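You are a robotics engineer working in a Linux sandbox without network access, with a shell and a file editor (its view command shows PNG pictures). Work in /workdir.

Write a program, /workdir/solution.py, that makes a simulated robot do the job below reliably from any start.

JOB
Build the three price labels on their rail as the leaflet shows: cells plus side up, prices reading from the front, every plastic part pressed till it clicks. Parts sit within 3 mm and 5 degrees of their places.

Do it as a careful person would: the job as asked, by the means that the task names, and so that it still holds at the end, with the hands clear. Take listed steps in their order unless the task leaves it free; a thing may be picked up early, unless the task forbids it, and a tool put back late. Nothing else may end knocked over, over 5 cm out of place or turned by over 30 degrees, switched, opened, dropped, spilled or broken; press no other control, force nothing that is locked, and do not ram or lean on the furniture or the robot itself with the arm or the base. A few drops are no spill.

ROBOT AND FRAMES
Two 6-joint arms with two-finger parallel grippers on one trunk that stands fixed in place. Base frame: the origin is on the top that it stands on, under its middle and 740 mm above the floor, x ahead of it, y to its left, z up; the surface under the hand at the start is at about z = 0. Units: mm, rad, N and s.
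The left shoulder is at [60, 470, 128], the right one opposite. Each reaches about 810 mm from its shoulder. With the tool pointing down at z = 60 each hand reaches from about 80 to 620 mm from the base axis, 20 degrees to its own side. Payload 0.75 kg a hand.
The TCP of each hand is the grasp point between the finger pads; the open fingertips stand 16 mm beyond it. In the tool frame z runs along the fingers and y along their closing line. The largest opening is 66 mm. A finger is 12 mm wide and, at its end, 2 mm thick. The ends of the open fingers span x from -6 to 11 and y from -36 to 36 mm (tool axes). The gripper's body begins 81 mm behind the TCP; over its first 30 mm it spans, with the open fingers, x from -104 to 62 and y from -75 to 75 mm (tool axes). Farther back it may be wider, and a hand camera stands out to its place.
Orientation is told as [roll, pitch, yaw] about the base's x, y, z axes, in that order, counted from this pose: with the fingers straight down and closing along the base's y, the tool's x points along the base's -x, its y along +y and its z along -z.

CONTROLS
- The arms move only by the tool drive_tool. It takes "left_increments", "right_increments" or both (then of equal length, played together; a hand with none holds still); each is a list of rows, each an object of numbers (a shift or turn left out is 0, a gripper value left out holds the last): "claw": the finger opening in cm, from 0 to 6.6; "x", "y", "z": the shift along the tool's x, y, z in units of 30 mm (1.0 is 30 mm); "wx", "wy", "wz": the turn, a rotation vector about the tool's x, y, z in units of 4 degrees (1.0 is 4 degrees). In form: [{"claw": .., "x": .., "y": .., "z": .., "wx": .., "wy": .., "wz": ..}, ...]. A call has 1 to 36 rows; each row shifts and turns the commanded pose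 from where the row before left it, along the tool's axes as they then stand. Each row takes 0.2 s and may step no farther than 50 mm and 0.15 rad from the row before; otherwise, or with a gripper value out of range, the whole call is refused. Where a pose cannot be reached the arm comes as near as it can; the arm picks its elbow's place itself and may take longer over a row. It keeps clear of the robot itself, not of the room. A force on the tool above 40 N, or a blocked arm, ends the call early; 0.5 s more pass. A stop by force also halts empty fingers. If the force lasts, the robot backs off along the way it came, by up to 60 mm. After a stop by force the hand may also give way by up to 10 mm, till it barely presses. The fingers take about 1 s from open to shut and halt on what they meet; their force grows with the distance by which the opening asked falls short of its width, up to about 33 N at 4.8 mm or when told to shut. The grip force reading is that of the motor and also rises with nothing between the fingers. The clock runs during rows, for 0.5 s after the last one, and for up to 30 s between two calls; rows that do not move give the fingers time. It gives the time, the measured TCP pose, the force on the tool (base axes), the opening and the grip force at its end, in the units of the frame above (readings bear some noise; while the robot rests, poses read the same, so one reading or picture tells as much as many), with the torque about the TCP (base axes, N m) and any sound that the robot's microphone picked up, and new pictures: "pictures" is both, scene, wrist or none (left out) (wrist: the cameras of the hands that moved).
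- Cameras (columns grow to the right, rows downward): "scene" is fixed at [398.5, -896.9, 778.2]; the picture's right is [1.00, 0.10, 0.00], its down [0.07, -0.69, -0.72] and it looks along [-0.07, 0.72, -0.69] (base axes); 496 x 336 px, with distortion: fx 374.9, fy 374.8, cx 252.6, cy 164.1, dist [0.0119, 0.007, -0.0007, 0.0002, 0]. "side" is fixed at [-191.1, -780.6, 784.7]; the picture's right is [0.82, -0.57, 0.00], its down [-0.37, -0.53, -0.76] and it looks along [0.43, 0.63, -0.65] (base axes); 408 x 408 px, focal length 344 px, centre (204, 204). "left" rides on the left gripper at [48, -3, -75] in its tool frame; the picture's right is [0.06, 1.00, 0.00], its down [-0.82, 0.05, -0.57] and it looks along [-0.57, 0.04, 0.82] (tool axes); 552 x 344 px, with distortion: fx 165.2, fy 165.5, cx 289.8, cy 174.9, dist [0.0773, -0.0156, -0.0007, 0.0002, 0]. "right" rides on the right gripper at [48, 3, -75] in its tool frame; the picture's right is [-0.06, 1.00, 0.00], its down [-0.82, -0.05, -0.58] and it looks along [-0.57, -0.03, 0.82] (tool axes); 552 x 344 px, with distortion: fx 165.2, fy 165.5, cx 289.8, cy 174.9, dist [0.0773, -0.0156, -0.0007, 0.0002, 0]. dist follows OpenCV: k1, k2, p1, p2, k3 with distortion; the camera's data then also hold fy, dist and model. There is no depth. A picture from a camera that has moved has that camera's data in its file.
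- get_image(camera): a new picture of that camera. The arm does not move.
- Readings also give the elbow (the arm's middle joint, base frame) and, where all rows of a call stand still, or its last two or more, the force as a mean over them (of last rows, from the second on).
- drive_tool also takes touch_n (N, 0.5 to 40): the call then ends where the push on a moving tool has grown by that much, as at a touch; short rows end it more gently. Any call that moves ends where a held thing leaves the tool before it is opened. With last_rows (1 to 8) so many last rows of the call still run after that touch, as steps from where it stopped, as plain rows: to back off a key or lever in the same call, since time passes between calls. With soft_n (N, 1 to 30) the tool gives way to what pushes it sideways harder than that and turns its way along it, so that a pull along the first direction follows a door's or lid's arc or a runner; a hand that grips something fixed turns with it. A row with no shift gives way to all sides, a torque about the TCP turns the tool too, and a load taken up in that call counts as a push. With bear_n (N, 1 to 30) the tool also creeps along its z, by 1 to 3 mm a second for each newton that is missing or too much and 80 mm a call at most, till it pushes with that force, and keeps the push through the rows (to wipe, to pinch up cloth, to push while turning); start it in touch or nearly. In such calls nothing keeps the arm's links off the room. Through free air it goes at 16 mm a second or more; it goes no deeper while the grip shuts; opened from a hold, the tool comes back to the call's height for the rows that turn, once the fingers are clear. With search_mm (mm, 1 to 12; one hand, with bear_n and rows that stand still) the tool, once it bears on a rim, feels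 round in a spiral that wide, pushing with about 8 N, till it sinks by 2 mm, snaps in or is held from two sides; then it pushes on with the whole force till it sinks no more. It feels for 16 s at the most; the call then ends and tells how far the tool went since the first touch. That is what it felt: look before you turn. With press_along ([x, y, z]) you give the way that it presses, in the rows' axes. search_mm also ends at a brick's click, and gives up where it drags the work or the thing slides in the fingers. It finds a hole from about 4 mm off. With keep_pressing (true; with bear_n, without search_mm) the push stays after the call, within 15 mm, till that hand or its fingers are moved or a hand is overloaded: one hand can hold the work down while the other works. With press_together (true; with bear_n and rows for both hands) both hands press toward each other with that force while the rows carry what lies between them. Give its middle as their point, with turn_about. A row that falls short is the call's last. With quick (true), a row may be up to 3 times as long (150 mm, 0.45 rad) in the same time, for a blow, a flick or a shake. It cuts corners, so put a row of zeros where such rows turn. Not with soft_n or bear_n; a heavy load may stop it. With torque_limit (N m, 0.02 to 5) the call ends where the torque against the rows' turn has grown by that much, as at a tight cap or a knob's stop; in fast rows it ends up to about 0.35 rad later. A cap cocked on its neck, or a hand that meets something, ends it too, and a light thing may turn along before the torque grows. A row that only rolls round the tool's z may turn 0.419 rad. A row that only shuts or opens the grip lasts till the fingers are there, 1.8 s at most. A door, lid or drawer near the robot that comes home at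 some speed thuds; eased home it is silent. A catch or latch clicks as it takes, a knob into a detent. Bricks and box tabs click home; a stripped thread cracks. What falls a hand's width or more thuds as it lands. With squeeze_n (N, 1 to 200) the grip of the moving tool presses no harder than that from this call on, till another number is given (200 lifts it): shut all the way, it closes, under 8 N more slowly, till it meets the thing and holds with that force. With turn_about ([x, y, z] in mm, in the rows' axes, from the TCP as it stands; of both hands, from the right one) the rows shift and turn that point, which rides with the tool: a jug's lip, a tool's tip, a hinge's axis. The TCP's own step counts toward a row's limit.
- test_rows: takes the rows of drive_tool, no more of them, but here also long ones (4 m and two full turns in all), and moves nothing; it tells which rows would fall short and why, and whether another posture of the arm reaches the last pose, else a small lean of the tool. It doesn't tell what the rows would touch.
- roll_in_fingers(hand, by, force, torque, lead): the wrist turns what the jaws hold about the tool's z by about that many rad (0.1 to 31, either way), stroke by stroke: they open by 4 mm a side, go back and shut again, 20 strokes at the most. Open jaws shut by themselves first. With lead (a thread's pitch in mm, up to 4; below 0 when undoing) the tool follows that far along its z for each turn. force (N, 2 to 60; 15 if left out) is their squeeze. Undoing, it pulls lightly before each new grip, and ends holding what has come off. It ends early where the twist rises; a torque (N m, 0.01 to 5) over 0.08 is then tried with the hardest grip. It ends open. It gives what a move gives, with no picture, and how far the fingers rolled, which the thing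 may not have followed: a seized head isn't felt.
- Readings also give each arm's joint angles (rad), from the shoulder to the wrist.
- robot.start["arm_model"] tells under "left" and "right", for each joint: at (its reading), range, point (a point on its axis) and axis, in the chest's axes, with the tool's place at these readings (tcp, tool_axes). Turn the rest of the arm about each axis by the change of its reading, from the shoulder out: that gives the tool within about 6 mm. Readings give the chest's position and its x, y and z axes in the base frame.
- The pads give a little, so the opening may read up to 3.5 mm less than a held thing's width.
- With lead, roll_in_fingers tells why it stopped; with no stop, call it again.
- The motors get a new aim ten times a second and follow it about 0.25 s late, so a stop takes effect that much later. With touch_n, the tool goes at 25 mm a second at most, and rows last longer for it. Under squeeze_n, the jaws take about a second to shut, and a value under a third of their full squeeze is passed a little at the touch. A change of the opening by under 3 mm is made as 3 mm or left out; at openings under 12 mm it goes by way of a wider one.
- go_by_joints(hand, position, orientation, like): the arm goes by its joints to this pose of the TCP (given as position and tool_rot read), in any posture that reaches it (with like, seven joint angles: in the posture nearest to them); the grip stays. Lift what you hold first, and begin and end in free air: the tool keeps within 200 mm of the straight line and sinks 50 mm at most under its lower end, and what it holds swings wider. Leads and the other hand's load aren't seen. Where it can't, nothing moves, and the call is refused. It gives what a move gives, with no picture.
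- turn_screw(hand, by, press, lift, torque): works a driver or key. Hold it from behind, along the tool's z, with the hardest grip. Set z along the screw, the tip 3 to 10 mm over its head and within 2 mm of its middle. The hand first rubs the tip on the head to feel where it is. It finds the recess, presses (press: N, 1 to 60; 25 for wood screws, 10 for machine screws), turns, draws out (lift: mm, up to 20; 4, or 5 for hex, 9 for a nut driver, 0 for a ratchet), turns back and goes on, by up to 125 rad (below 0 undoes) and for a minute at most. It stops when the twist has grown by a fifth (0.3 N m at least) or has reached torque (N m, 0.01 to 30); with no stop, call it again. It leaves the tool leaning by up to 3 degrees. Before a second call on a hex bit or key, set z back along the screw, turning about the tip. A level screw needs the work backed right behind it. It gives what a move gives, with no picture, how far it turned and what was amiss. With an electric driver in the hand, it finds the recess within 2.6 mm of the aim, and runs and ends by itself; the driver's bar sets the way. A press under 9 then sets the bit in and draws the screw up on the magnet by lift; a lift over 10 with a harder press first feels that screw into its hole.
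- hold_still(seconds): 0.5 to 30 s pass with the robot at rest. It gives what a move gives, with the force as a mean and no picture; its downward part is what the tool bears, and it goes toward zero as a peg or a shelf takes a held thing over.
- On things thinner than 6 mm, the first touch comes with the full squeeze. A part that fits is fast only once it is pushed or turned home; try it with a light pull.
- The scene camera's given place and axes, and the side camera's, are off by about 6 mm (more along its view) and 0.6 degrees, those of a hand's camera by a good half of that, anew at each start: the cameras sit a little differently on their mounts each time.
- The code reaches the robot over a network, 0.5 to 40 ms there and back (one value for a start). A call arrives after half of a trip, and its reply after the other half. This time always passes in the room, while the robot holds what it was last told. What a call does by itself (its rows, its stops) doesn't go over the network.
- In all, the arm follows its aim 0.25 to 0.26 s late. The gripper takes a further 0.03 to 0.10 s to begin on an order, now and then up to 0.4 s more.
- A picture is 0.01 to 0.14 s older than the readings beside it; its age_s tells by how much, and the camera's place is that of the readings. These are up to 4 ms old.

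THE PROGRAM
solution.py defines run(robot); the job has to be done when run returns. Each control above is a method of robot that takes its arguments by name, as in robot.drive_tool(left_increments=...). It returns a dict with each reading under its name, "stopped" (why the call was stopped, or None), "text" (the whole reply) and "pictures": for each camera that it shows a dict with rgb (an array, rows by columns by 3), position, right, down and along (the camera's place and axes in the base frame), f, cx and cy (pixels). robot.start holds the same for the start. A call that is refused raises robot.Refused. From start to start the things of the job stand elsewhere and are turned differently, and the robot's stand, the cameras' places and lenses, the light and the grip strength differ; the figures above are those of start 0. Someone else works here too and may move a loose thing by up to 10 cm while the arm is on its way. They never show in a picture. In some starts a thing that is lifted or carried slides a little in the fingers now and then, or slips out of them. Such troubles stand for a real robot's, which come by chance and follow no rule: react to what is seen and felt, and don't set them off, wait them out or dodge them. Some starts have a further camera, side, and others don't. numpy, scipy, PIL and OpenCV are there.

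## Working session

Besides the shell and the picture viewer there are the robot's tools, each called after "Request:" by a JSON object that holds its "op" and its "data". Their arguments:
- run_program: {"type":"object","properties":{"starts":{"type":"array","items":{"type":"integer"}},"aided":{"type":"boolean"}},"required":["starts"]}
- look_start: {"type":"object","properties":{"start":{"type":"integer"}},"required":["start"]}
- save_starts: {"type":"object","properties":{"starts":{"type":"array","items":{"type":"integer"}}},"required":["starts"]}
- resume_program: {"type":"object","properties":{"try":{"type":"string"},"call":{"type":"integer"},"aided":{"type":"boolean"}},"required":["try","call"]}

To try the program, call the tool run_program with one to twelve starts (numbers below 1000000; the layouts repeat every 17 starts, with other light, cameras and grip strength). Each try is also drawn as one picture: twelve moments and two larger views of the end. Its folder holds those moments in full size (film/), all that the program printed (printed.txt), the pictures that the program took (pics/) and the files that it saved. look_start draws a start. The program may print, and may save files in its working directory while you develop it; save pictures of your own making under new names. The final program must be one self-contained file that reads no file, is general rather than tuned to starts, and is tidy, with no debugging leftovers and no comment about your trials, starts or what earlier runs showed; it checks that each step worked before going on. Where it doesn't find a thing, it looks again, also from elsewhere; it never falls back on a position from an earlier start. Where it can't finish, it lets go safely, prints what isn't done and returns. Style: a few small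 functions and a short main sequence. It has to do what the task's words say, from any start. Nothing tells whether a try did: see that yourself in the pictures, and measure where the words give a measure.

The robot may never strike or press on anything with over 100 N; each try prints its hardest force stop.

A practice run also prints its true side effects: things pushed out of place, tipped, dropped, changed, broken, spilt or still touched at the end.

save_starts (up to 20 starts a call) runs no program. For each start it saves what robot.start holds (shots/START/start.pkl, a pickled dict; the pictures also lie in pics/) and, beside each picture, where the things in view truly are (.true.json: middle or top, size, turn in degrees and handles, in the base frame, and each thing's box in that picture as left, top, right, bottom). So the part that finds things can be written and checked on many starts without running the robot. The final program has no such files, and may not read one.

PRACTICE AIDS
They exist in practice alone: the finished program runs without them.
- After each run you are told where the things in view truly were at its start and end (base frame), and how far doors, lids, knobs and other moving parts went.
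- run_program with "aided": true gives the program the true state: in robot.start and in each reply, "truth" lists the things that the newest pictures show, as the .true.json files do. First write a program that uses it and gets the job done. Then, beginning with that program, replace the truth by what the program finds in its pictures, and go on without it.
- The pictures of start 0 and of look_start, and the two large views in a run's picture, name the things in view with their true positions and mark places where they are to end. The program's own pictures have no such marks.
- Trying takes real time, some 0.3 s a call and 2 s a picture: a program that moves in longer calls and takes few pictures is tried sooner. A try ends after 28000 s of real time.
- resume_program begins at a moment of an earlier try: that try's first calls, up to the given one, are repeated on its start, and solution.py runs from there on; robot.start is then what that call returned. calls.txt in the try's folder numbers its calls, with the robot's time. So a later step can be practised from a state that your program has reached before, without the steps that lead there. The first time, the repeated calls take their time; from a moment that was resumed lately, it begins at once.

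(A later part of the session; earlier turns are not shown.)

View /workdir/v/a.png

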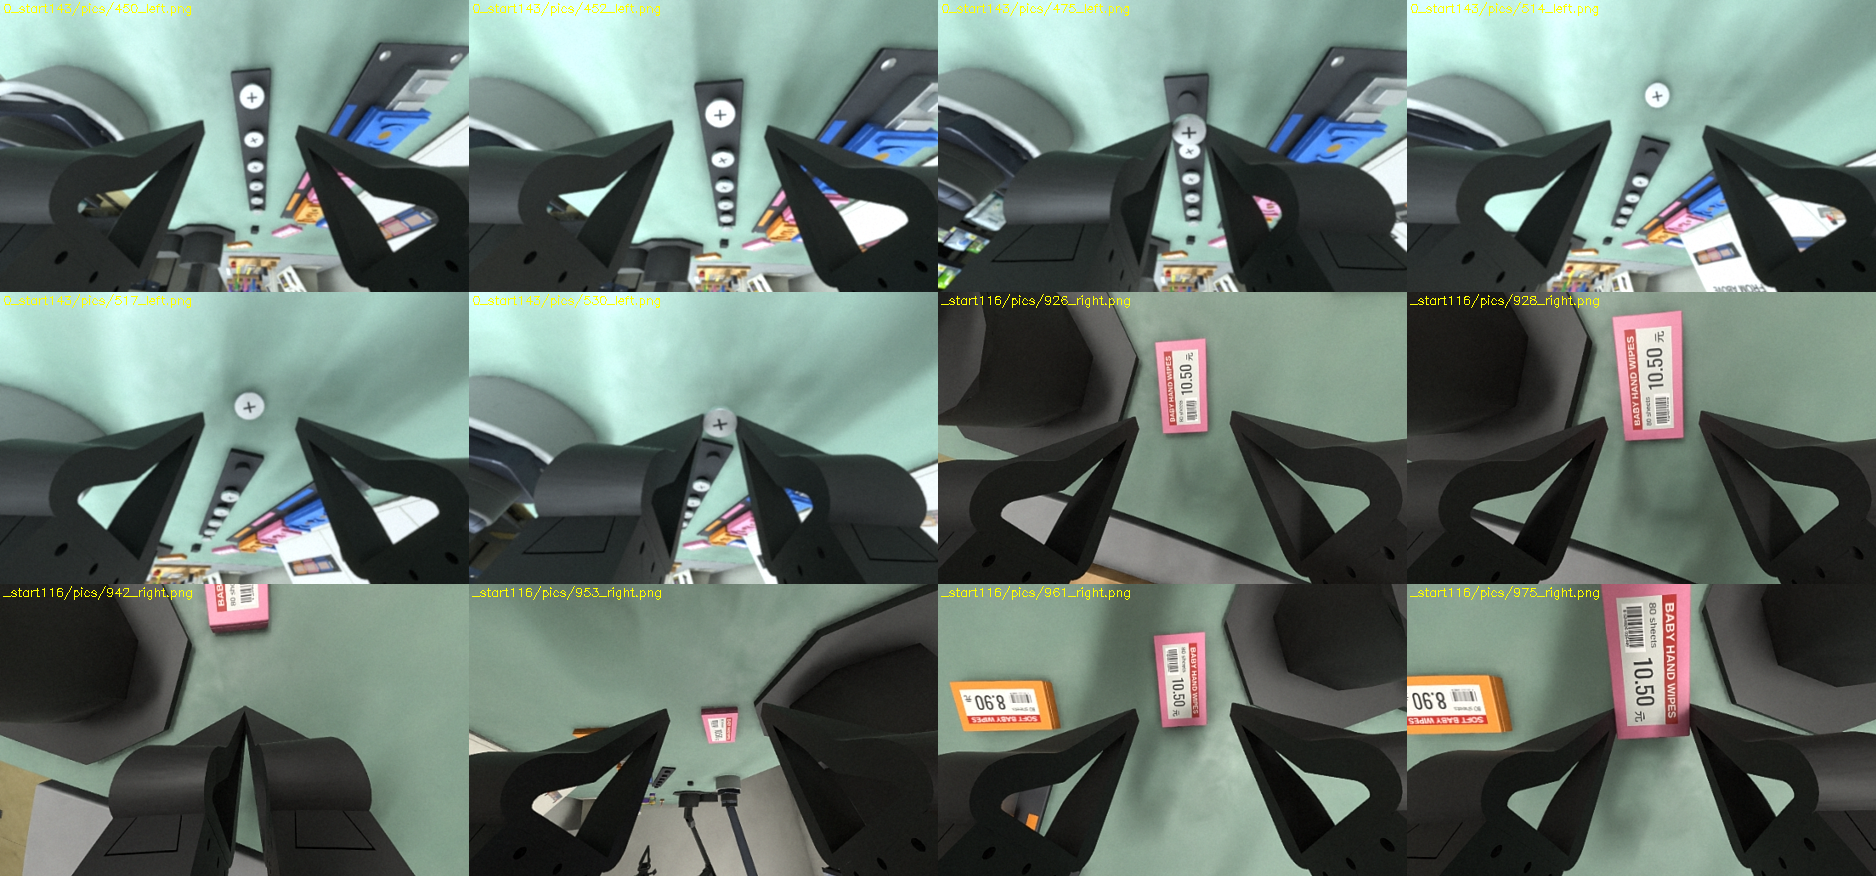

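View /workdir/runs/050_start123456/film.png

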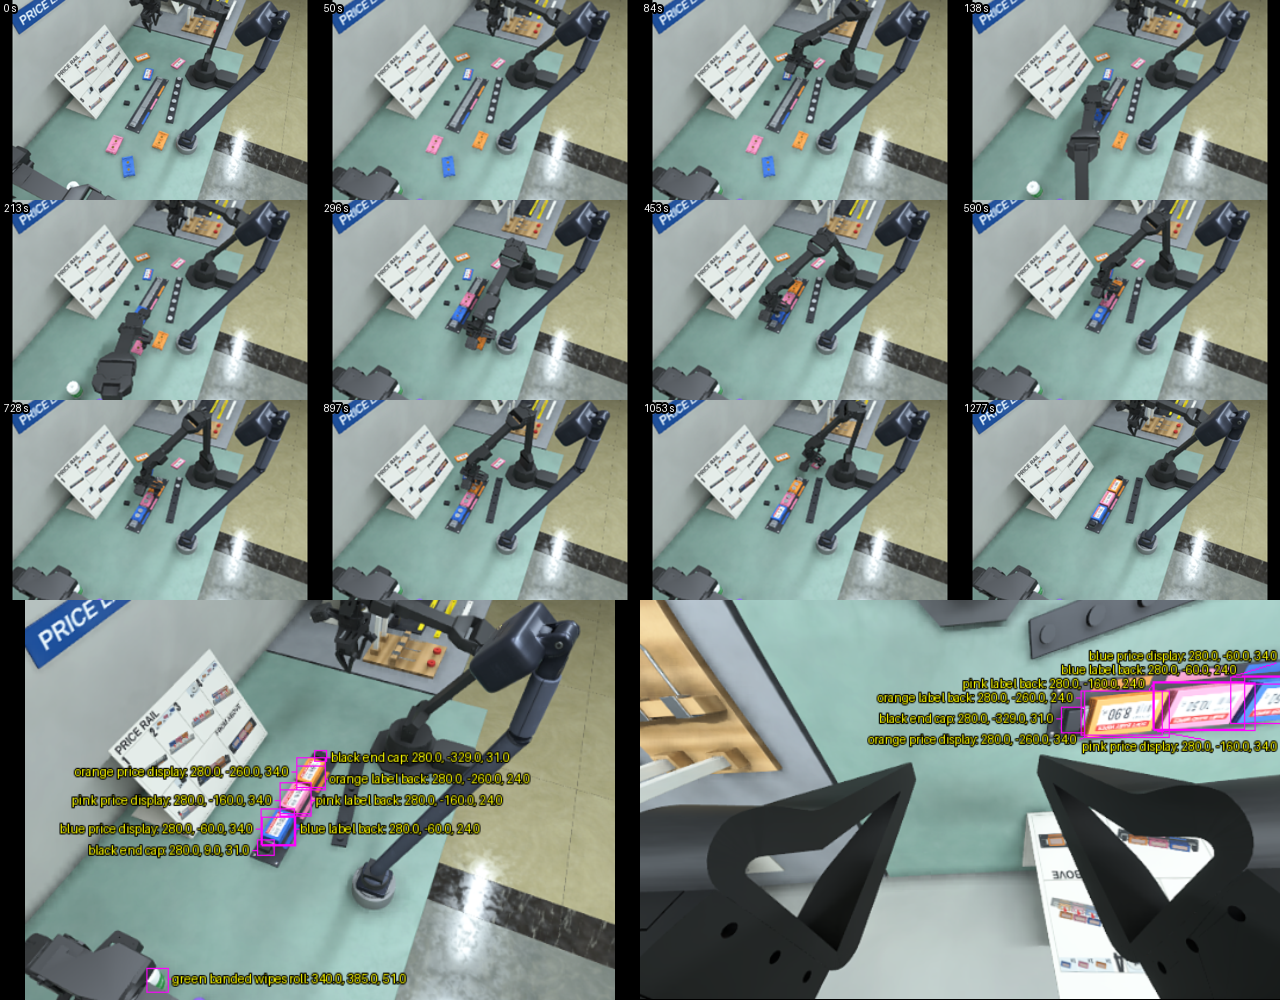

